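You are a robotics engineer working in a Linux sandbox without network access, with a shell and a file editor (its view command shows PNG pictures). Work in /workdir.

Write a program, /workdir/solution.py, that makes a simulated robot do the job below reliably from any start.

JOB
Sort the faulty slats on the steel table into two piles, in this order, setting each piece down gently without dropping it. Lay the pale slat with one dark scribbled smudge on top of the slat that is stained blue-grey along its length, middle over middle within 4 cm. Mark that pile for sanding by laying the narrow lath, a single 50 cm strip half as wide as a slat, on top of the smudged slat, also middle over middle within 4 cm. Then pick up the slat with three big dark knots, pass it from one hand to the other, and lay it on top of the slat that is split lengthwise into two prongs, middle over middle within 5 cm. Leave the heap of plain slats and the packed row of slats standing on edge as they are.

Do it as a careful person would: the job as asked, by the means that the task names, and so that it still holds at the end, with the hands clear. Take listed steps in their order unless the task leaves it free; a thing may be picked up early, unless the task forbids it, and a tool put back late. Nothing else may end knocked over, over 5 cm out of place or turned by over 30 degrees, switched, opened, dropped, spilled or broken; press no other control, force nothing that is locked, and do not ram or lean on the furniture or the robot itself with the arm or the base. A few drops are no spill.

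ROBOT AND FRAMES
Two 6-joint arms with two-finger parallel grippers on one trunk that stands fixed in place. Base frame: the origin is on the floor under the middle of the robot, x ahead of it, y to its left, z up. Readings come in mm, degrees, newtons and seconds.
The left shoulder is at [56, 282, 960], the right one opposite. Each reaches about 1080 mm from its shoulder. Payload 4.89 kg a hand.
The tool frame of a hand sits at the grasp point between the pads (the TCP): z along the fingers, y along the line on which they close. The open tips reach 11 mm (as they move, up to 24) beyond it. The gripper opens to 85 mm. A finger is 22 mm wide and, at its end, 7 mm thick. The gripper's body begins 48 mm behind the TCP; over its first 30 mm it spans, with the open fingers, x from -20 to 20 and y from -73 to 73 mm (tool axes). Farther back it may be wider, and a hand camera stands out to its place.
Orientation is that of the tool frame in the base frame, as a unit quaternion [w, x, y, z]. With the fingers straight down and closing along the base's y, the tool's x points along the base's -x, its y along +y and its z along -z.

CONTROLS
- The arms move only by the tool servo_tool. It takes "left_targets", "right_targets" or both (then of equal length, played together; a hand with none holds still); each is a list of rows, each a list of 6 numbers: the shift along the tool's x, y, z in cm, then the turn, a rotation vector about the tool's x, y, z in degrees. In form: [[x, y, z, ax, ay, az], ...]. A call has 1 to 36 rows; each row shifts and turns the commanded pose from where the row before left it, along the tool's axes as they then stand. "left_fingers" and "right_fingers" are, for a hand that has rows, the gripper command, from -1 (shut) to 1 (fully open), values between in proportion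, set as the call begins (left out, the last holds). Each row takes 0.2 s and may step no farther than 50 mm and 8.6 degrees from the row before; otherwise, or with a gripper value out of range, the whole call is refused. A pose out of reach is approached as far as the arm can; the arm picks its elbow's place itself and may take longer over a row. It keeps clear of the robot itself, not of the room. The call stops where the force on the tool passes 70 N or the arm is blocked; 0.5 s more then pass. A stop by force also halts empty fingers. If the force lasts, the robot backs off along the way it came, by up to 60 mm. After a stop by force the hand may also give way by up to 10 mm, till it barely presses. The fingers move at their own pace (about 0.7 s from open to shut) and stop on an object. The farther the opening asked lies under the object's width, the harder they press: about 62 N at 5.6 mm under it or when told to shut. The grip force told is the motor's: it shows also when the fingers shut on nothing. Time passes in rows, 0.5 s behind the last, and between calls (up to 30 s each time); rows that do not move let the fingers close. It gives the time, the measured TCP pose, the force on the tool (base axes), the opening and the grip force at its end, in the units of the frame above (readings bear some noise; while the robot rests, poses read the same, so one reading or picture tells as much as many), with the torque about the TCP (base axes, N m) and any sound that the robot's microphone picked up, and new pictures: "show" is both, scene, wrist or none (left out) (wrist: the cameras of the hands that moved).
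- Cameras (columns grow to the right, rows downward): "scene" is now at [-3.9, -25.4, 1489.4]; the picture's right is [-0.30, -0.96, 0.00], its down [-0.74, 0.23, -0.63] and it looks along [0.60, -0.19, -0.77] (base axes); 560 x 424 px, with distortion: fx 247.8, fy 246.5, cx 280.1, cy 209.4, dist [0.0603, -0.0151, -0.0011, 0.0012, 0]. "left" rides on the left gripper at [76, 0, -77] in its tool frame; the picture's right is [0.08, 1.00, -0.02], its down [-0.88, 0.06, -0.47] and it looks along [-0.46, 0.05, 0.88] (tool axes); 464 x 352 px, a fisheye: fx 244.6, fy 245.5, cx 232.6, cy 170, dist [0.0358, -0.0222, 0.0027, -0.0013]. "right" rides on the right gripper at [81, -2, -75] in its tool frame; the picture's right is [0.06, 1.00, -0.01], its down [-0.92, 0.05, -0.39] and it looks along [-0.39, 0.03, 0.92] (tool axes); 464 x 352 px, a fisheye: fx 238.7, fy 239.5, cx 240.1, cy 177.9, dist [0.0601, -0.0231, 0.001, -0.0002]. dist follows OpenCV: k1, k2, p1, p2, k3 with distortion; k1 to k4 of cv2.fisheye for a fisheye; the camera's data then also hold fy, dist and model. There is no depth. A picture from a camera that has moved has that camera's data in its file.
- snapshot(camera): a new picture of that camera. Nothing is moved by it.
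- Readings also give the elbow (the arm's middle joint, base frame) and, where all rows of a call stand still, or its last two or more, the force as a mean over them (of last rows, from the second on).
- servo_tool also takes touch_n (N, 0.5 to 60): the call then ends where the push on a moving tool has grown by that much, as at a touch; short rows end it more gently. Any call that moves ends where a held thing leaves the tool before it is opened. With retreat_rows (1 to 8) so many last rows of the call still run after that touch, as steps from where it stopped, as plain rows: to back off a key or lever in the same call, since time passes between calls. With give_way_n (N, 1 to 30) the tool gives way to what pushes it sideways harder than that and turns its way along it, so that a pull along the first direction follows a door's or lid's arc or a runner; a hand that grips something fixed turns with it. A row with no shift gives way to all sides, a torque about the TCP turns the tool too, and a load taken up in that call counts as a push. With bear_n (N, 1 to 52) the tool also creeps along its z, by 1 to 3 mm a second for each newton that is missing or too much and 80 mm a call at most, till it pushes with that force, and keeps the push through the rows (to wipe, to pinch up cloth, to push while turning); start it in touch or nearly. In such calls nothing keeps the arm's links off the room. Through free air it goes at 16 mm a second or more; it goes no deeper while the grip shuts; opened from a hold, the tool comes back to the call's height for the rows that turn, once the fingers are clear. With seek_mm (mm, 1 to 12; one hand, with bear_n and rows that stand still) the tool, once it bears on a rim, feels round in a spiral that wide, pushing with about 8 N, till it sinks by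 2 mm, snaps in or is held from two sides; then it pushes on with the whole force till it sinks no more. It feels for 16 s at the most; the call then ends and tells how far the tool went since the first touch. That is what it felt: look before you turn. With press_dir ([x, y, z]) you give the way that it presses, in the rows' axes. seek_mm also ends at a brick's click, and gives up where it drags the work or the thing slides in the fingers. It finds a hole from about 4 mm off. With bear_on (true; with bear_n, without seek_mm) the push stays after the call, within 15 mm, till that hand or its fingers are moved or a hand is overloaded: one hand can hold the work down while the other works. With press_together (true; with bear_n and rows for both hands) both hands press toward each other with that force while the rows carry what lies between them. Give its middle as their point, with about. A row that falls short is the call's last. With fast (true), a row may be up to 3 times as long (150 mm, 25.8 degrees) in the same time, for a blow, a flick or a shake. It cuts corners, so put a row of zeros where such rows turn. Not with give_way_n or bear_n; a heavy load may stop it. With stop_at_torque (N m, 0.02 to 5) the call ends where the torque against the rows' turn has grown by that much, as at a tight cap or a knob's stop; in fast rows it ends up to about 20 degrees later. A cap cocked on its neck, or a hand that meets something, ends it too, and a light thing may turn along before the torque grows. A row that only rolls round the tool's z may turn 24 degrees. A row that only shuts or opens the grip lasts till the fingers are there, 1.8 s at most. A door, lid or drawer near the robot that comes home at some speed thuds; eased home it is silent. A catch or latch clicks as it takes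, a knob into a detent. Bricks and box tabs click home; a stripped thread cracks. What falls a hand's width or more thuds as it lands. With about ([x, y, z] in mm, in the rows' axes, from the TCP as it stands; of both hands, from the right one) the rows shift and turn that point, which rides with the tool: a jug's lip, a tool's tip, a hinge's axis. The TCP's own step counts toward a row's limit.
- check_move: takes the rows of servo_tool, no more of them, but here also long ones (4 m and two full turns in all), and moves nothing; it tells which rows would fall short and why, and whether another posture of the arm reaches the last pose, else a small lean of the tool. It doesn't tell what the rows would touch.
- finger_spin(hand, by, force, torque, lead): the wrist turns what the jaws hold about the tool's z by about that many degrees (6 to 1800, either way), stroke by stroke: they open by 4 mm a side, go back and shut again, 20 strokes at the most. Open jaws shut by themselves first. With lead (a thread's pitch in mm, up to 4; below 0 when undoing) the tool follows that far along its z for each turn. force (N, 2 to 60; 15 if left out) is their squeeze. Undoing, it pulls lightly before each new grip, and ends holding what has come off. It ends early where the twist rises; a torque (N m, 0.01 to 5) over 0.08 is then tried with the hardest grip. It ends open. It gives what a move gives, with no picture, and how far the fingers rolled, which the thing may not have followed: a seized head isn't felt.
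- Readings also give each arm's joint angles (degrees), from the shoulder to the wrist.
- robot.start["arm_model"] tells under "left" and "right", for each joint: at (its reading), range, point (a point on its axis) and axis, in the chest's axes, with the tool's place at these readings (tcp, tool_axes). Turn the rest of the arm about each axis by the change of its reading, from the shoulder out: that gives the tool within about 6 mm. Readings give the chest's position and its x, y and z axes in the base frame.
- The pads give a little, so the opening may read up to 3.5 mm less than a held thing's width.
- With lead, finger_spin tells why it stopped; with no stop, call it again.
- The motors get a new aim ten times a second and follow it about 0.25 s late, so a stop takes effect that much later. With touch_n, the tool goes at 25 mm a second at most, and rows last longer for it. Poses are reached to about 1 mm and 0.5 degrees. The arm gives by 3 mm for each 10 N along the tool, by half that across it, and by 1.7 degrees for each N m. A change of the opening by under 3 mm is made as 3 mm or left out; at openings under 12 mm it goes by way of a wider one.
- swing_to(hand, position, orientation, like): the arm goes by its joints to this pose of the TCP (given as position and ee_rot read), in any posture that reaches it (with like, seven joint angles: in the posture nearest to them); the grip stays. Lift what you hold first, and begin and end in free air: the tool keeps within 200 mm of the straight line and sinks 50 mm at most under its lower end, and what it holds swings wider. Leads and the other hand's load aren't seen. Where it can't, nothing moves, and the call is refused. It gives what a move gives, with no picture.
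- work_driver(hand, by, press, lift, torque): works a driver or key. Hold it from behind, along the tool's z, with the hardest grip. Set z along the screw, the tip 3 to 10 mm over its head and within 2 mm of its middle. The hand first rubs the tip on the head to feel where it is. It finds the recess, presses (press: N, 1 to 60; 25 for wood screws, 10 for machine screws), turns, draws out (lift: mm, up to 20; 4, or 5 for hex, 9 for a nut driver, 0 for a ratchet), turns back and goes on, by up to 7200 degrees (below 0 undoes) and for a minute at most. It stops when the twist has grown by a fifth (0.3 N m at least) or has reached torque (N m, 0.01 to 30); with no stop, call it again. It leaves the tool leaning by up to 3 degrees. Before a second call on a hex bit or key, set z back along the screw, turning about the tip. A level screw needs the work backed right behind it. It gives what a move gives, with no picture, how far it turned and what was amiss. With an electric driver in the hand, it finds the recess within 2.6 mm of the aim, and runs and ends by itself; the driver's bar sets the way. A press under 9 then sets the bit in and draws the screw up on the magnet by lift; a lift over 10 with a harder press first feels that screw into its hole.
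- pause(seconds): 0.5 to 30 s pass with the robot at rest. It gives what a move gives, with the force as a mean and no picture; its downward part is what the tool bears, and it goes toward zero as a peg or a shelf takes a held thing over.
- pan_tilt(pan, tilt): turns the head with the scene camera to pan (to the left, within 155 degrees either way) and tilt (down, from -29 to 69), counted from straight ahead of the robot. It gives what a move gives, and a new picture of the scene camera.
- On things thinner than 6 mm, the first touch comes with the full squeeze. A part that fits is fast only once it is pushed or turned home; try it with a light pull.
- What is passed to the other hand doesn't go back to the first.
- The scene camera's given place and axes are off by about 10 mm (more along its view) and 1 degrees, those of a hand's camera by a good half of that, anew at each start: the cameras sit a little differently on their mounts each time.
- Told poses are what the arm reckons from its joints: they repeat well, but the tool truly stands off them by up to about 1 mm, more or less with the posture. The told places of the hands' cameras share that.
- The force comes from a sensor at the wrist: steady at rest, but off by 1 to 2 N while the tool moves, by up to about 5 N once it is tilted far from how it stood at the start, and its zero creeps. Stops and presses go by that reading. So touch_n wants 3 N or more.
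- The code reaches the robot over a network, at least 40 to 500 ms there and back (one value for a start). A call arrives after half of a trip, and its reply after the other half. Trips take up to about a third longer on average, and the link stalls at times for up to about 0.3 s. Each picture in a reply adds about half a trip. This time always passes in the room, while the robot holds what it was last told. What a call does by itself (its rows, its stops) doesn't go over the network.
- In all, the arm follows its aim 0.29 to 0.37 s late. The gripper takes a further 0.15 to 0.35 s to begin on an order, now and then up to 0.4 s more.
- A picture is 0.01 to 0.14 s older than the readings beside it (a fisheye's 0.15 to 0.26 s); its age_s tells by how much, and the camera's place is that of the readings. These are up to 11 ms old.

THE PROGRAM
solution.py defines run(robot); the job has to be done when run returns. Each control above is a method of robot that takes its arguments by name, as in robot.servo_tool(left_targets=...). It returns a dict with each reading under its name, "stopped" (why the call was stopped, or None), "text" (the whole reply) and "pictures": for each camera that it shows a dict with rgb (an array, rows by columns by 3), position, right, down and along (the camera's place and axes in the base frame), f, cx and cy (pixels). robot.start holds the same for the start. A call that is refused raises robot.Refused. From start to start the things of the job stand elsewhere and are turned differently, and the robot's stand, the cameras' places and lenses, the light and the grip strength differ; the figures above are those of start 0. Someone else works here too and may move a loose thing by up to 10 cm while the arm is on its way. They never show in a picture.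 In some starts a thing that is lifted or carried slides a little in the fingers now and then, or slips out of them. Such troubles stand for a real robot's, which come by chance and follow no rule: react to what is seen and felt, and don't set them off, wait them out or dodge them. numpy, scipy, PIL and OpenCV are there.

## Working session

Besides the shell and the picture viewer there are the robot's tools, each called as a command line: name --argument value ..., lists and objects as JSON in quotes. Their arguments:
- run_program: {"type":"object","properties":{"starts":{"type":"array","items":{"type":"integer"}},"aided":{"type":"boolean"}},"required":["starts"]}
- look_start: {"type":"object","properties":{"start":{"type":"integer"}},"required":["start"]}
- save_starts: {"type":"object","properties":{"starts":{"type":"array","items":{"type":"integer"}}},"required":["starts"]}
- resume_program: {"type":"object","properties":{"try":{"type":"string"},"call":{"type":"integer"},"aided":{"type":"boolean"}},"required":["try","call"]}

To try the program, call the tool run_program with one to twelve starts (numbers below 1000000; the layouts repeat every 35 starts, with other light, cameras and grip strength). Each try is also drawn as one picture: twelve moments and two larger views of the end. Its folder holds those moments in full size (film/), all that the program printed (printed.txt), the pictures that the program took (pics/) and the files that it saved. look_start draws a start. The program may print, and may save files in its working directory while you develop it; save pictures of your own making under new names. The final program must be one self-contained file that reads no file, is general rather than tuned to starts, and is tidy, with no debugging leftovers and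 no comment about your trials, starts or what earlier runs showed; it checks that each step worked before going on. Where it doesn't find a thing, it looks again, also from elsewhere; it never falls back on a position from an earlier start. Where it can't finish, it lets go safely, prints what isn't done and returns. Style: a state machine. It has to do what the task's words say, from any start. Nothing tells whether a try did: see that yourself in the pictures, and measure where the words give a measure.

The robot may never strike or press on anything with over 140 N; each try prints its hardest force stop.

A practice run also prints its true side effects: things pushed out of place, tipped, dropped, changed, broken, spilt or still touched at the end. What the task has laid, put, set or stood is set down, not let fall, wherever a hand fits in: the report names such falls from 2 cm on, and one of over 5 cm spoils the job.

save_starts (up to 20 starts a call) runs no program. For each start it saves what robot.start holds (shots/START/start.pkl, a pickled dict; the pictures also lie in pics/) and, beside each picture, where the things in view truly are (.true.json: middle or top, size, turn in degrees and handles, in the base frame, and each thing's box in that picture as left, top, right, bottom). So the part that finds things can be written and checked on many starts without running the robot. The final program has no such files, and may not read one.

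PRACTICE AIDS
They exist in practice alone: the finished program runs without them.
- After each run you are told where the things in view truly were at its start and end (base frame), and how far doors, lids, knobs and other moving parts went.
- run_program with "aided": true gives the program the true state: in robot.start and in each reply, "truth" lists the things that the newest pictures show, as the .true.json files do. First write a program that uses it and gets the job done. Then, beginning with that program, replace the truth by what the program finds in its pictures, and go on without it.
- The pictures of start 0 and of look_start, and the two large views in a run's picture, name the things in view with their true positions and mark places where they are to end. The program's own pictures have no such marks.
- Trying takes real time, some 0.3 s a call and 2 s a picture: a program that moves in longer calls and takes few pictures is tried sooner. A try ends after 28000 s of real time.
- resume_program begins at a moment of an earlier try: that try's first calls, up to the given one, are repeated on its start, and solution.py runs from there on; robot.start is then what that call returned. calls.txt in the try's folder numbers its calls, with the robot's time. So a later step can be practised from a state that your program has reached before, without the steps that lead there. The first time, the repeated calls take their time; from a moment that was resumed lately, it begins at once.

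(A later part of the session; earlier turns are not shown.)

run_program --starts '[50,51,52,53,54,70,71,72,73,74,75,76]'

```text
start 50: the program ran to its end; ended at 169 s after 98 calls; force stops 0; side effects: none; picture: runs/014_start50/film.png
truly, at the start (base frame, mm): grubby slat middle [830.0, 155.0, 787.0], turned 2.0 degrees; blue-stained slat middle [834.0, 262.0, 784.0], turned 0.0 degrees; narrow lath middle [823.0, 73.0, 786.0], turned 2.0 degrees; slat with big knots middle [857.0, -95.0, 784.0], turned 6.0 degrees; split slat middle [840.0, 1.0, 786.0], turned 1.0 degrees; stacked slat middle [705.0, 397.0, 852.0], turned 2.0 degrees; stacked slat middle [715.0, 437.0, 853.0], turned 2.0 degrees; stacked slat middle [732.0, 418.0, 853.0], turned 2.0 degrees; stacked slat middle [725.0, 378.0, 853.0], turned 2.0 degrees; stacked slat middle [724.0, 457.0, 853.0], turned 2.0 degrees; stacked slat middle [722.0, 358.0, 854.0], turned 2.0 degrees; stacked slat middle [726.0, 477.0, 853.0], turned 2.0 degrees; stacked slat middle [747.0, 340.0, 853.0], turned 2.0 degrees; stacked slat middle [722.0, 496.0, 853.0], turned 2.0 degrees; stacked slat middle [758.0, 517.0, 852.0], turned 2.0 degrees; stacked slat middle [723.0, 398.0, 800.0], turned 2.0 degrees
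truly, at the end (base frame, mm): grubby slat middle [816.0, 254.0, 804.0], turned 0.0 degrees; blue-stained slat middle [834.0, 262.0, 784.0], turned 0.0 degrees; narrow lath middle [794.0, 257.0, 823.0], turned 0.0 degrees; slat with big knots middle [823.0, -1.0, 806.0], turned 180.0 degrees; split slat middle [840.0, 1.0, 786.0], turned 1.0 degrees; stacked slat middle [705.0, 397.0, 852.0], turned 2.0 degrees; stacked slat middle [715.0, 437.0, 853.0], turned 2.0 degrees; stacked slat middle [724.0, 457.0, 853.0], turned 2.0 degrees; stacked slat middle [725.0, 378.0, 853.0], turned 2.0 degrees; stacked slat middle [732.0, 418.0, 853.0], turned 2.0 degrees; stacked slat middle [722.0, 358.0, 854.0], turned 2.0 degrees; stacked slat middle [726.0, 477.0, 853.0], turned 2.0 degrees; stacked slat middle [722.0, 496.0, 853.0], turned 2.0 degrees; stacked slat middle [747.0, 340.0, 853.0], turned 2.0 degrees; stacked slat middle [744.0, 536.0, 853.0], turned 2.0 degrees; stacked slat middle [758.0, 517.0, 852.0], turned 2.0 degrees
Done: the smudged slat on the blue-stained slat.
Done: the lath on the smudged slat.
Done: the slat with three knots on the split slat.

start 51: the program ran to its end; ended at 202 s after 97 calls; force stops 0; side effects: none; picture: runs/014_start51/film.png
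truly, at the start (base frame, mm): grubby slat middle [841.0, 175.0, 799.0], turned 2.0 degrees; blue-stained slat middle [824.0, 270.0, 797.0], turned 4.0 degrees; narrow lath middle [825.0, 82.0, 799.0], turned 7.0 degrees; slat with big knots middle [858.0, -94.0, 797.0], turned 6.0 degrees; split slat middle [843.0, 8.0, 797.0], turned 5.0 degrees; stacked slat middle [690.0, 437.0, 866.0], turned 7.0 degrees; stacked slat middle [683.0, 396.0, 865.0], turned 7.0 degrees; stacked slat middle [697.0, 458.0, 866.0], turned 7.0 degrees; stacked slat middle [707.0, 419.0, 866.0], turned 7.0 degrees; stacked slat middle [697.0, 478.0, 866.0], turned 7.0 degrees; stacked slat middle [691.0, 497.0, 866.0], turned 7.0 degrees; stacked slat middle [704.0, 379.0, 866.0], turned 7.0 degrees; stacked slat middle [702.0, 359.0, 867.0], turned 7.0 degrees; stacked slat middle [726.0, 520.0, 865.0], turned 7.0 degrees; stacked slat middle [728.0, 343.0, 865.0], turned 7.0 degrees; stacked slat middle [711.0, 538.0, 866.0], turned 7.0 degrees
truly, at the end (base frame, mm): grubby slat middle [806.0, 261.0, 817.0], turned 4.0 degrees; blue-stained slat middle [824.0, 270.0, 797.0], turned 4.0 degrees; narrow lath middle [785.0, 261.0, 838.0], turned 4.0 degrees; slat with big knots middle [821.0, 2.0, 817.0], turned -176.0 degrees; split slat middle [843.0, 8.0, 797.0], turned 5.0 degrees; stacked slat middle [683.0, 396.0, 865.0], turned 7.0 degrees; stacked slat middle [690.0, 437.0, 866.0], turned 7.0 degrees; stacked slat middle [697.0, 458.0, 866.0], turned 7.0 degrees; stacked slat middle [707.0, 419.0, 866.0], turned 7.0 degrees; stacked slat middle [697.0, 478.0, 866.0], turned 7.0 degrees; stacked slat middle [704.0, 379.0, 866.0], turned 7.0 degrees; stacked slat middle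 [691.0, 497.0, 866.0], turned 7.0 degrees; stacked slat middle [702.0, 359.0, 867.0], turned 7.0 degrees; stacked slat middle [728.0, 343.0, 865.0], turned 7.0 degrees; stacked slat middle [711.0, 538.0, 866.0], turned 7.0 degrees; stacked slat middle [726.0, 520.0, 865.0], turned 7.0 degrees
Done: the smudged slat on the blue-stained slat.
Done: the lath on the smudged slat.
Done: the slat with three knots on the split slat.

start 52: the program ran to its end; ended at 173 s after 98 calls; force stops 0; side effects: none; picture: runs/014_start52/film.png
truly, at the start (base frame, mm): grubby slat middle [833.0, 137.0, 783.0], turned 10.0 degrees; blue-stained slat middle [824.0, 224.0, 781.0], turned 10.0 degrees; narrow lath middle [826.0, 53.0, 782.0], turned 6.0 degrees; slat with big knots middle [842.0, -133.0, 781.0], turned -177.0 degrees; split slat middle [851.0, -31.0, 781.0], turned 7.0 degrees; stacked slat middle [706.0, 331.0, 850.0], turned 6.0 degrees; stacked slat middle [687.0, 369.0, 849.0], turned 6.0 degrees; stacked slat middle [708.0, 351.0, 849.0], turned 6.0 degrees; stacked slat middle [732.0, 314.0, 849.0], turned 6.0 degrees; stacked slat middle [712.0, 391.0, 849.0], turned 6.0 degrees; stacked slat middle [694.0, 409.0, 849.0], turned 6.0 degrees; stacked slat middle [735.0, 315.0, 797.0], turned 6.0 degrees; stacked slat middle [705.0, 370.0, 797.0], turned 6.0 degrees; stacked slat middle [727.0, 353.0, 797.0], turned 6.0 degrees; stacked slat middle [702.0, 430.0, 849.0], turned 6.0 degrees; stacked slat middle [702.0, 450.0, 850.0], turned 6.0 degrees
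truly, at the end (base frame, mm): grubby slat middle [804.0, 222.0, 801.0], turned 10.0 degrees; blue-stained slat middle [824.0, 224.0, 781.0], turned 10.0 degrees; narrow lath middle [782.0, 221.0, 819.0], turned 10.0 degrees; slat with big knots middle [836.0, -33.0, 801.0], turned 6.0 degrees; split slat middle [851.0, -31.0, 781.0], turned 7.0 degrees; stacked slat middle [694.0, 409.0, 849.0], turned 6.0 degrees; stacked slat middle [687.0, 369.0, 849.0], turned 6.0 degrees; stacked slat middle [702.0, 430.0, 849.0], turned 6.0 degrees; stacked slat middle [702.0, 450.0, 850.0], turned 6.0 degrees; stacked slat middle [697.0, 469.0, 850.0], turned 6.0 degrees; stacked slat middle [712.0, 391.0, 849.0], turned 6.0 degrees; stacked slat middle [708.0, 351.0, 849.0], turned 6.0 degrees; stacked slat middle [706.0, 331.0, 850.0], turned 6.0 degrees; stacked slat middle [717.0, 510.0, 849.0], turned 6.0 degrees; stacked slat middle [732.0, 492.0, 849.0], turned 6.0 degrees; stacked slat middle [712.0, 530.0, 849.0], turned 6.0 degrees
Done: the smudged slat on the blue-stained slat.
Done: the lath on the smudged slat.
Done: the slat with three knots on the split slat.

start 53: the program ran to its end; ended at 188 s after 97 calls; force stops 0; side effects: none; picture: runs/014_start53/film.png
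truly, at the start (base frame, mm): grubby slat middle [872.0, 135.0, 794.0], turned 1.0 degrees; blue-stained slat middle [856.0, 229.0, 792.0], turned 2.0 degrees; narrow lath middle [858.0, 40.0, 793.0], turned 4.0 degrees; slat with big knots middle [900.0, -124.0, 792.0], turned 6.0 degrees; split slat middle [882.0, -34.0, 794.0], turned 3.0 degrees; stacked slat middle [747.0, 322.0, 861.0], turned 4.0 degrees; stacked slat middle [730.0, 360.0, 860.0], turned 4.0 degrees; stacked slat middle [750.0, 342.0, 861.0], turned 4.0 degrees; stacked slat middle [773.0, 305.0, 860.0], turned 4.0 degrees; stacked slat middle [739.0, 401.0, 861.0], turned 4.0 degrees; stacked slat middle [755.0, 382.0, 860.0], turned 4.0 degrees; stacked slat middle [747.0, 421.0, 861.0], turned 4.0 degrees; stacked slat middle [776.0, 305.0, 808.0], turned 4.0 degrees; stacked slat middle [747.0, 362.0, 808.0], turned 4.0 degrees; stacked slat middle [769.0, 343.0, 808.0], turned 4.0 degrees; stacked slat middle [781.0, 324.0, 808.0], turned 4.0 degrees
truly, at the end (base frame, mm): grubby slat middle [838.0, 217.0, 812.0], turned 2.0 degrees; blue-stained slat middle [856.0, 229.0, 792.0], turned 2.0 degrees; narrow lath middle [817.0, 215.0, 831.0], turned 2.0 degrees; slat with big knots middle [862.0, -37.0, 813.0], turned -178.0 degrees; split slat middle [882.0, -34.0, 794.0], turned 3.0 degrees; stacked slat middle [739.0, 401.0, 861.0], turned 4.0 degrees; stacked slat middle [730.0, 360.0, 860.0], turned 4.0 degrees; stacked slat middle [743.0, 460.0, 861.0], turned 4.0 degrees; stacked slat middle [747.0, 421.0, 861.0], turned 4.0 degrees; stacked slat middle [748.0, 441.0, 861.0], turned 4.0 degrees; stacked slat middle [755.0, 382.0, 860.0], turned 4.0 degrees; stacked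 slat middle [750.0, 342.0, 861.0], turned 4.0 degrees; stacked slat middle [747.0, 322.0, 861.0], turned 4.0 degrees; short wide slat middle [664.0, 643.0, 896.0], turned 17.0 degrees; stacked slat middle [765.0, 501.0, 860.0], turned 4.0 degrees; stacked slat middle [761.0, 521.0, 860.0], turned 4.0 degrees
Done: the smudged slat on the blue-stained slat.
Done: the lath on the smudged slat.
Done: the slat with three knots on the split slat.

start 54: the program ran to its end; ended at 197 s after 98 calls; force stops 0; side effects: none; picture: runs/014_start54/film.png
truly, at the start (base frame, mm): grubby slat middle [852.0, 119.0, 770.0], turned 2.0 degrees; blue-stained slat middle [845.0, 221.0, 768.0], turned 2.0 degrees; narrow lath middle [829.0, 42.0, 769.0], turned 2.0 degrees; slat with big knots middle [865.0, -129.0, 768.0], turned 7.0 degrees; split slat middle [851.0, -34.0, 769.0], turned 4.0 degrees; stacked slat middle [717.0, 361.0, 835.0], turned 2.0 degrees; stacked slat middle [736.0, 342.0, 835.0], turned 2.0 degrees; stacked slat middle [727.0, 401.0, 835.0], turned 2.0 degrees; stacked slat middle [731.0, 323.0, 836.0], turned 2.0 degrees; stacked slat middle [743.0, 382.0, 835.0], turned 2.0 degrees; stacked slat middle [736.0, 420.0, 835.0], turned 2.0 degrees; stacked slat middle [738.0, 440.0, 836.0], turned 2.0 degrees; stacked slat middle [757.0, 299.0, 835.0], turned 3.0 degrees; stacked slat middle [734.0, 459.0, 836.0], turned 2.0 degrees; stacked slat middle [770.0, 479.0, 835.0], turned 2.0 degrees; stacked slat middle [734.0, 362.0, 784.0], turned 2.0 degrees
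truly, at the end (base frame, mm): grubby slat middle [827.0, 209.0, 788.0], turned 2.0 degrees; blue-stained slat middle [845.0, 221.0, 768.0], turned 2.0 degrees; narrow lath middle [805.0, 205.0, 808.0], turned 2.0 degrees; slat with big knots middle [851.0, -35.0, 789.0], turned -177.0 degrees; split slat middle [851.0, -34.0, 769.0], turned 4.0 degrees; stacked slat middle [717.0, 361.0, 835.0], turned 2.0 degrees; stacked slat middle [727.0, 401.0, 835.0], turned 2.0 degrees; stacked slat middle [736.0, 420.0, 835.0], turned 2.0 degrees; stacked slat middle [734.0, 459.0, 836.0], turned 2.0 degrees; stacked slat middle [738.0, 440.0, 836.0], turned 2.0 degrees; stacked slat middle [743.0, 382.0, 835.0], turned 2.0 degrees; stacked slat middle [736.0, 342.0, 835.0], turned 2.0 degrees; stacked slat middle [731.0, 323.0, 836.0], turned 2.0 degrees; short wide slat middle [663.0, 641.0, 870.0], turned 15.0 degrees; stacked slat middle [757.0, 498.0, 835.0], turned 2.0 degrees; stacked slat middle [754.0, 518.0, 835.0], turned 2.0 degrees
Done: the smudged slat on the blue-stained slat.
Done: the lath on the smudged slat.
Done: the slat with three knots on the split slat.

start 70: the program ran to its end; ended at 221 s after 98 calls; force stops 0; side effects: none; picture: runs/014_start70/film.png
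truly, at the start (base frame, mm): grubby slat middle [877.0, 74.0, 789.0], turned -1.0 degrees; blue-stained slat middle [871.0, 158.0, 786.0], turned 0.0 degrees; narrow lath middle [855.0, -18.0, 787.0], turned -1.0 degrees; slat with big knots middle [878.0, -189.0, 786.0], turned 0.0 degrees; split slat middle [868.0, -109.0, 786.0], turned -1.0 degrees; stacked slat middle [771.0, 273.0, 855.0], turned -1.0 degrees; stacked slat middle [795.0, 253.0, 854.0], turned -1.0 degrees; stacked slat middle [776.0, 292.0, 855.0], turned -1.0 degrees; stacked slat middle [758.0, 313.0, 854.0], turned -1.0 degrees; stacked slat middle [785.0, 332.0, 854.0], turned -1.0 degrees; stacked slat middle [770.0, 352.0, 855.0], turned -1.0 degrees; stacked slat middle [798.0, 253.0, 802.0], turned -1.0 degrees; stacked slat middle [775.0, 312.0, 802.0], turned -1.0 degrees; stacked slat middle [781.0, 372.0, 855.0], turned -1.0 degrees; stacked slat middle [805.0, 272.0, 802.0], turned -1.0 degrees; stacked slat middle [795.0, 292.0, 802.0], turned -1.0 degrees
truly, at the end (base frame, mm): grubby slat middle [852.0, 156.0, 806.0], turned 0.0 degrees; blue-stained slat middle [871.0, 158.0, 786.0], turned 0.0 degrees; narrow lath middle [831.0, 156.0, 825.0], turned 0.0 degrees; slat with big knots middle [852.0, -113.0, 806.0], turned 178.0 degrees; split slat middle [869.0, -109.0, 786.0], turned -1.0 degrees; short wide slat middle [718.0, 600.0, 890.0], turned 11.0 degrees; stacked slat middle [780.0, 411.0, 855.0], turned -1.0 degrees; stacked slat middle [770.0, 352.0, 855.0], turned -1.0 degrees; stacked slat middle [783.0, 391.0, 855.0], turned -1.0 degrees; stacked slat middle [758.0, 313.0, 854.0], turned -1.0 degrees; stacked slat middle [781.0, 372.0, 855.0], turned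 -1.0 degrees; short wooden slat middle [702.0, 653.0, 903.0], turned 11.0 degrees; stacked slat middle [785.0, 332.0, 854.0], turned -1.0 degrees; stacked slat middle [789.0, 509.0, 854.0], turned -1.0 degrees; stacked slat middle [805.0, 449.0, 854.0], turned -1.0 degrees; stacked slat middle [803.0, 469.0, 854.0], turned -1.0 degrees
Done: the smudged slat on the blue-stained slat.
Done: the lath on the smudged slat.
Done: the slat with three knots on the split slat.

start 71: the program ran to its end; ended at 202 s after 100 calls; force stops 0; side effects: none; picture: runs/014_start71/film.png
truly, at the start (base frame, mm): grubby slat middle [872.0, -7.0, 776.0], turned 0.0 degrees; blue-stained slat middle [870.0, 82.0, 774.0], turned 3.0 degrees; narrow lath middle [848.0, -81.0, 775.0], turned -2.0 degrees; slat with big knots middle [868.0, -250.0, 774.0], turned 0.0 degrees; split slat middle [858.0, -163.0, 774.0], turned 0.0 degrees; stacked slat middle [770.0, 207.0, 842.0], turned -2.0 degrees; stacked slat middle [757.0, 247.0, 841.0], turned -2.0 degrees; stacked slat middle [775.0, 226.0, 841.0], turned -2.0 degrees; stacked slat middle [790.0, 183.0, 841.0], turned -4.0 degrees; stacked slat middle [785.0, 265.0, 841.0], turned -2.0 degrees; stacked slat middle [770.0, 285.0, 841.0], turned -2.0 degrees; stacked slat middle [781.0, 304.0, 841.0], turned -2.0 degrees; stacked slat middle [793.0, 182.0, 789.0], turned -4.0 degrees; stacked slat middle [775.0, 246.0, 789.0], turned -2.0 degrees; stacked slat middle [793.0, 225.0, 789.0], turned -2.0 degrees; stacked slat middle [783.0, 324.0, 842.0], turned -2.0 degrees
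truly, at the end (base frame, mm): grubby slat middle [851.0, 80.0, 793.0], turned 2.0 degrees; blue-stained slat middle [870.0, 82.0, 774.0], turned 3.0 degrees; narrow lath middle [830.0, 77.0, 812.0], turned 2.0 degrees; slat with big knots middle [849.0, -166.0, 793.0], turned 179.0 degrees; split slat middle [858.0, -163.0, 774.0], turned 0.0 degrees; short wide slat middle [723.0, 530.0, 876.0], turned 11.0 degrees; short wooden slat middle [707.0, 582.0, 889.0], turned 11.0 degrees; stacked slat middle [791.0, 440.0, 841.0], turned -2.0 degrees; stacked slat middle [781.0, 343.0, 841.0], turned -2.0 degrees; stacked slat middle [798.0, 459.0, 841.0], turned -2.0 degrees; stacked slat middle [783.0, 324.0, 842.0], turned -2.0 degrees; stacked slat middle [796.0, 478.0, 841.0], turned -2.0 degrees; stacked slat middle [805.0, 400.0, 841.0], turned -2.0 degrees; stacked slat middle [781.0, 304.0, 841.0], turned -2.0 degrees; stacked slat middle [806.0, 380.0, 841.0], turned -2.0 degrees; stacked slat middle [770.0, 285.0, 841.0], turned -2.0 degrees
Done: the smudged slat on the blue-stained slat.
Done: the lath on the smudged slat.
Done: the slat with three knots on the split slat.

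start 72: the program ran to its end; ended at 192 s after 98 calls; force stops 0; side effects: none; picture: runs/014_start72/film.png
truly, at the start (base frame, mm): grubby slat middle [825.0, 72.0, 787.0], turned -1.0 degrees; blue-stained slat middle [809.0, 155.0, 785.0], turned 1.0 degrees; narrow lath middle [798.0, -22.0, 786.0], turned 0.0 degrees; slat with big knots middle [810.0, -200.0, 785.0], turned 2.0 degrees; split slat middle [804.0, -107.0, 786.0], turned 3.0 degrees; stacked slat middle [707.0, 265.0, 854.0], turned 0.0 degrees; stacked slat middle [692.0, 304.0, 853.0], turned 0.0 degrees; stacked slat middle [711.0, 284.0, 853.0], turned 0.0 degrees; stacked slat middle [731.0, 246.0, 853.0], turned 0.0 degrees; stacked slat middle [719.0, 325.0, 853.0], turned 0.0 degrees; stacked slat middle [703.0, 344.0, 853.0], turned 0.0 degrees; stacked slat middle [713.0, 364.0, 854.0], turned 0.0 degrees; stacked slat middle [734.0, 246.0, 801.0], turned 0.0 degrees; stacked slat middle [709.0, 304.0, 801.0], turned 0.0 degrees; wooden slat middle [855.0, -393.0, 795.0], turned 19.0 degrees; stacked slat middle [729.0, 284.0, 801.0], turned 0.0 degrees
truly, at the end (base frame, mm): grubby slat middle [789.0, 153.0, 805.0], turned 1.0 degrees; blue-stained slat middle [809.0, 155.0, 785.0], turned 1.0 degrees; narrow lath middle [767.0, 150.0, 824.0], turned 1.0 degrees; slat with big knots middle [788.0, -107.0, 806.0], turned -178.0 degrees; split slat middle [804.0, -107.0, 786.0], turned 3.0 degrees; short wide slat middle [645.0, 590.0, 889.0], turned 13.0 degrees; stacked slat middle [712.0, 403.0, 854.0], turned 0.0 degrees; stacked slat middle [715.0, 384.0, 854.0], turned 0.0 degrees; stacked slat middle [703.0, 344.0, 853.0], turned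 0.0 degrees; stacked slat middle [713.0, 364.0, 854.0], turned 0.0 degrees; stacked slat middle [692.0, 304.0, 853.0], turned 0.0 degrees; stacked slat middle [736.0, 442.0, 853.0], turned 0.0 degrees; stacked slat middle [718.0, 502.0, 853.0], turned 0.0 degrees; stacked slat middle [733.0, 462.0, 853.0], turned 0.0 degrees; short wooden slat middle [627.0, 643.0, 902.0], turned 13.0 degrees; stacked slat middle [719.0, 325.0, 853.0], turned 0.0 degrees
Done: the smudged slat on the blue-stained slat.
Done: the lath on the smudged slat.
Done: the slat with three knots on the split slat.

start 73: the program ran to its end; ended at 196 s after 98 calls; force stops 0; side effects: none; picture: runs/014_start73/film.png
truly, at the start (base frame, mm): grubby slat middle [848.0, 43.0, 788.0], turned -4.0 degrees; blue-stained slat middle [856.0, 125.0, 785.0], turned -3.0 degrees; narrow lath middle [829.0, -53.0, 786.0], turned -4.0 degrees; slat with big knots middle [845.0, -221.0, 785.0], turned -3.0 degrees; split slat middle [839.0, -135.0, 785.0], turned 0.0 degrees; stacked slat middle [757.0, 240.0, 854.0], turned -3.0 degrees; stacked slat middle [744.0, 280.0, 853.0], turned -3.0 degrees; stacked slat middle [762.0, 259.0, 854.0], turned -3.0 degrees; stacked slat middle [780.0, 219.0, 853.0], turned -3.0 degrees; stacked slat middle [758.0, 319.0, 854.0], turned -3.0 degrees; stacked slat middle [772.0, 299.0, 853.0], turned -3.0 degrees; stacked slat middle [769.0, 338.0, 854.0], turned -3.0 degrees; stacked slat middle [762.0, 279.0, 801.0], turned -3.0 degrees; stacked slat middle [782.0, 219.0, 801.0], turned -3.0 degrees; stacked slat middle [772.0, 358.0, 854.0], turned -3.0 degrees; stacked slat middle [781.0, 258.0, 801.0], turned -3.0 degrees
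truly, at the end (base frame, mm): grubby slat middle [836.0, 124.0, 805.0], turned -3.0 degrees; blue-stained slat middle [856.0, 125.0, 785.0], turned -3.0 degrees; narrow lath middle [814.0, 124.0, 824.0], turned -2.0 degrees; slat with big knots middle [827.0, -134.0, 805.0], turned 180.0 degrees; split slat middle [839.0, -135.0, 785.0], turned 0.0 degrees; short wide slat middle [716.0, 569.0, 889.0], turned 9.0 degrees; short wooden slat middle [701.0, 622.0, 902.0], turned 9.0 degrees; stacked slat middle [770.0, 377.0, 854.0], turned -3.0 degrees; stacked slat middle [772.0, 358.0, 854.0], turned -3.0 degrees; stacked slat middle [758.0, 319.0, 854.0], turned -3.0 degrees; stacked slat middle [769.0, 338.0, 854.0], turned -3.0 degrees; stacked slat middle [783.0, 475.0, 853.0], turned -3.0 degrees; stacked slat middle [744.0, 280.0, 853.0], turned -3.0 degrees; stacked slat middle [796.0, 435.0, 853.0], turned -3.0 degrees; stacked slat middle [797.0, 415.0, 853.0], turned -3.0 degrees; stacked slat middle [791.0, 495.0, 853.0], turned -3.0 degrees
Done: the smudged slat on the blue-stained slat.
Done: the lath on the smudged slat.
Done: the slat with three knots on the split slat.

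start 74: the program ran to its end; ended at 186 s after 97 calls; force stops 0; side effects: none; picture: runs/014_start74/film.png
truly, at the start (base frame, mm): grubby slat middle [820.0, 77.0, 796.0], turned -2.0 degrees; blue-stained slat middle [823.0, 170.0, 794.0], turned -3.0 degrees; narrow lath middle [799.0, -16.0, 795.0], turned -2.0 degrees; slat with big knots middle [825.0, -191.0, 794.0], turned 0.0 degrees; split slat middle [812.0, -95.0, 795.0], turned 0.0 degrees; stacked slat middle [705.0, 321.0, 863.0], turned -2.0 degrees; stacked slat middle [718.0, 281.0, 864.0], turned -2.0 degrees; stacked slat middle [723.0, 300.0, 863.0], turned -2.0 degrees; stacked slat middle [742.0, 261.0, 863.0], turned -2.0 degrees; stacked slat middle [718.0, 361.0, 863.0], turned -2.0 degrees; stacked slat middle [733.0, 341.0, 863.0], turned -2.0 degrees; stacked slat middle [728.0, 381.0, 863.0], turned -2.0 degrees; stacked slat middle [731.0, 401.0, 864.0], turned -2.0 degrees; stacked slat middle [728.0, 421.0, 864.0], turned -2.0 degrees; stacked slat middle [722.0, 321.0, 810.0], turned -2.0 degrees; stacked slat middle [745.0, 260.0, 810.0], turned -2.0 degrees
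truly, at the end (base frame, mm): grubby slat middle [805.0, 168.0, 814.0], turned -4.0 degrees; blue-stained slat middle [823.0, 170.0, 794.0], turned -3.0 degrees; narrow lath middle [784.0, 169.0, 833.0], turned -3.0 degrees; slat with big knots middle [789.0, -97.0, 815.0], turned 180.0 degrees; split slat middle [812.0, -96.0, 795.0], turned 0.0 degrees; stacked slat middle [728.0, 421.0, 864.0], turned -2.0 degrees; stacked slat middle [718.0, 361.0, 863.0], turned -2.0 degrees; stacked slat middle [731.0, 401.0, 864.0], turned -2.0 degrees; stacked slat middle [728.0, 381.0, 863.0], turned -2.0 degrees; stacked slat middle [705.0, 321.0, 863.0], turned -2.0 degrees; short wide slat middle [668.0, 613.0, 899.0], turned 11.0 degrees; stacked slat middle [733.0, 341.0, 863.0], turned -2.0 degrees; stacked slat middle [755.0, 459.0, 863.0], turned -2.0 degrees; stacked slat middle [753.0, 480.0, 863.0], turned -2.0 degrees; stacked slat middle [723.0, 300.0, 863.0], turned -2.0 degrees; stacked slat middle [739.0, 521.0, 863.0], turned -2.0 degrees
Done: the smudged slat on the blue-stained slat.
Done: the lath on the smudged slat.
Done: the slat with three knots on the split slat.

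start 75: the program ran to its end; ended at 201 s after 98 calls; force stops 0; side effects: none; picture: runs/014_start75/film.png
truly, at the start (base frame, mm): grubby slat middle [872.0, 34.0, 792.0], turned -3.0 degrees; blue-stained slat middle [880.0, 117.0, 790.0], turned -1.0 degrees; narrow lath middle [851.0, -63.0, 791.0], turned -2.0 degrees; slat with big knots middle [860.0, -237.0, 790.0], turned -3.0 degrees; split slat middle [862.0, -152.0, 790.0], turned -4.0 degrees; stacked slat middle [759.0, 269.0, 858.0], turned -2.0 degrees; stacked slat middle [772.0, 229.0, 859.0], turned -2.0 degrees; stacked slat middle [777.0, 249.0, 858.0], turned -2.0 degrees; stacked slat middle [772.0, 309.0, 858.0], turned -2.0 degrees; stacked slat middle [787.0, 288.0, 858.0], turned -2.0 degrees; stacked slat middle [796.0, 209.0, 858.0], turned -2.0 degrees; stacked slat middle [783.0, 328.0, 858.0], turned -2.0 degrees; stacked slat middle [785.0, 348.0, 858.0], turned -2.0 degrees; stacked slat middle [783.0, 367.0, 858.0], turned -2.0 degrees; stacked slat middle [776.0, 269.0, 806.0], turned -2.0 degrees; stacked slat middle [796.0, 248.0, 806.0], turned -2.0 degrees
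truly, at the end (base frame, mm): grubby slat middle [861.0, 118.0, 810.0], turned -1.0 degrees; blue-stained slat middle [880.0, 117.0, 790.0], turned -1.0 degrees; narrow lath middle [840.0, 120.0, 828.0], turned -1.0 degrees; slat with big knots middle [841.0, -153.0, 810.0], turned 176.0 degrees; split slat middle [863.0, -152.0, 790.0], turned -4.0 degrees; short wide slat middle [724.0, 557.0, 893.0], turned 11.0 degrees; short wooden slat middle [709.0, 610.0, 906.0], turned 11.0 degrees; stacked slat middle [783.0, 367.0, 858.0], turned -2.0 degrees; stacked slat middle [785.0, 348.0, 858.0], turned -2.0 degrees; stacked slat middle [793.0, 465.0, 857.0], turned -2.0 degrees; stacked slat middle [772.0, 309.0, 858.0], turned -2.0 degrees; stacked slat middle [783.0, 328.0, 858.0], turned -2.0 degrees; stacked slat middle [807.0, 425.0, 858.0], turned -2.0 degrees; stacked slat middle [809.0, 405.0, 858.0], turned -2.0 degrees; stacked slat middle [800.0, 485.0, 857.0], turned -2.0 degrees; stacked slat middle [759.0, 269.0, 858.0], turned -2.0 degrees
Done: the smudged slat on the blue-stained slat.
Done: the lath on the smudged slat.
Done: the slat with three knots on the split slat.

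start 76: the program ran to its end; ended at 177 s after 98 calls; force stops 0; side effects: none; picture: runs/014_start76/film.png
truly, at the start (base frame, mm): grubby slat middle [829.0, 8.0, 794.0], turned -5.0 degrees; blue-stained slat middle [819.0, 100.0, 791.0], turned 0.0 degrees; narrow lath middle [791.0, -71.0, 792.0], turned -5.0 degrees; slat with big knots middle [792.0, -246.0, 791.0], turned -6.0 degrees; split slat middle [805.0, -146.0, 793.0], turned -7.0 degrees; stacked slat middle [725.0, 225.0, 860.0], turned -5.0 degrees; stacked slat middle [748.0, 204.0, 859.0], turned -5.0 degrees; stacked slat middle [731.0, 244.0, 860.0], turned -5.0 degrees; stacked slat middle [714.0, 266.0, 859.0], turned -5.0 degrees; stacked slat middle [742.0, 284.0, 859.0], turned -5.0 degrees; stacked slat middle [729.0, 304.0, 860.0], turned -5.0 degrees; stacked slat middle [740.0, 323.0, 860.0], turned -5.0 degrees; stacked slat middle [750.0, 204.0, 807.0], turned -5.0 degrees; stacked slat middle [759.0, 222.0, 807.0], turned -5.0 degrees; stacked slat middle [749.0, 242.0, 807.0], turned -5.0 degrees; stacked slat middle [731.0, 264.0, 807.0], turned -5.0 degrees
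truly, at the end (base frame, mm): grubby slat middle [801.0, 96.0, 811.0], turned -1.0 degrees; blue-stained slat middle [820.0, 100.0, 791.0], turned 0.0 degrees; narrow lath middle [780.0, 93.0, 830.0], turned -1.0 degrees; slat with big knots middle [786.0, -146.0, 812.0], turned 172.0 degrees; split slat middle [805.0, -147.0, 793.0], turned -7.0 degrees; short wide slat middle [692.0, 555.0, 895.0], turned 8.0 degrees; short wooden slat middle [679.0, 609.0, 908.0], turned 8.0 degrees; stacked slat middle [742.0, 362.0, 860.0], turned -5.0 degrees; stacked slat middle [744.0, 343.0, 860.0], turned -5.0 degrees; stacked slat middle [757.0, 460.0, 859.0], turned -5.0 degrees; stacked slat middle [740.0, 323.0, 860.0], turned -5.0 degrees; stacked slat middle [729.0, 304.0, 860.0], turned -5.0 degrees; stacked slat middle [769.0, 419.0, 859.0], turned -5.0 degrees; stacked slat middle [770.0, 399.0, 859.0], turned -5.0 degrees; stacked slat middle [765.0, 480.0, 859.0], turned -5.0 degrees; stacked slat middle [714.0, 266.0, 859.0], turned -5.0 degrees
Done: the smudged slat on the blue-stained slat.
Done: the lath on the smudged slat.
Done: the slat with three knots on the split slat.
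```

```bash
cd /workdir && ls runs/014_start51 runs/014_start51/pics runs/014_start51/film | grep -v json | tr '\n' ' '; python3 - <<'E'
import cv2,glob,numpy as np
ims=[]
for n in (51,54,52):
    fs=sorted(glob.glob(f'/workdir/runs/014_start{n}/pics/*.png'))
    im=cv2.imread(fs[-1]); ims.append(cv2.resize(im[20:352,130:340],None,fx=2.6,fy=2.6,interpolation=cv2.INTER_CUBIC))
cv2.imwrite('/workdir/dev/end_lath.png',np.hstack(ims))
E
```

```text
runs/014_start51: calls.txt film film.png pics printed.txt solution.py  runs/014_start51/film: 00_0s.png 01_17s.png 02_37s.png 03_52s.png 04_64s.png 05_84s.png 06_99s.png 07_118s.png 08_133s.png 09_151s.png 10_182s.png 11_202s.png  runs/014_start51/pics: 000_left.png 000_right.png 000_scene.png 003_left.png 004_right.png 007_left.png 008_right.png 010_left.png 011_right.png 015_left.png 017_left.png 020_left.png 022_left.png 034_left.png 044_left.png 046_left.png 049_left.png 051_left.png 054_left.png 063_left.png 073_left.png 076_right.png 079_right.png 081_right.png 084_right.png 090_right.png 094_right.png 104_right.png 118_right.png 121_left.png 
```

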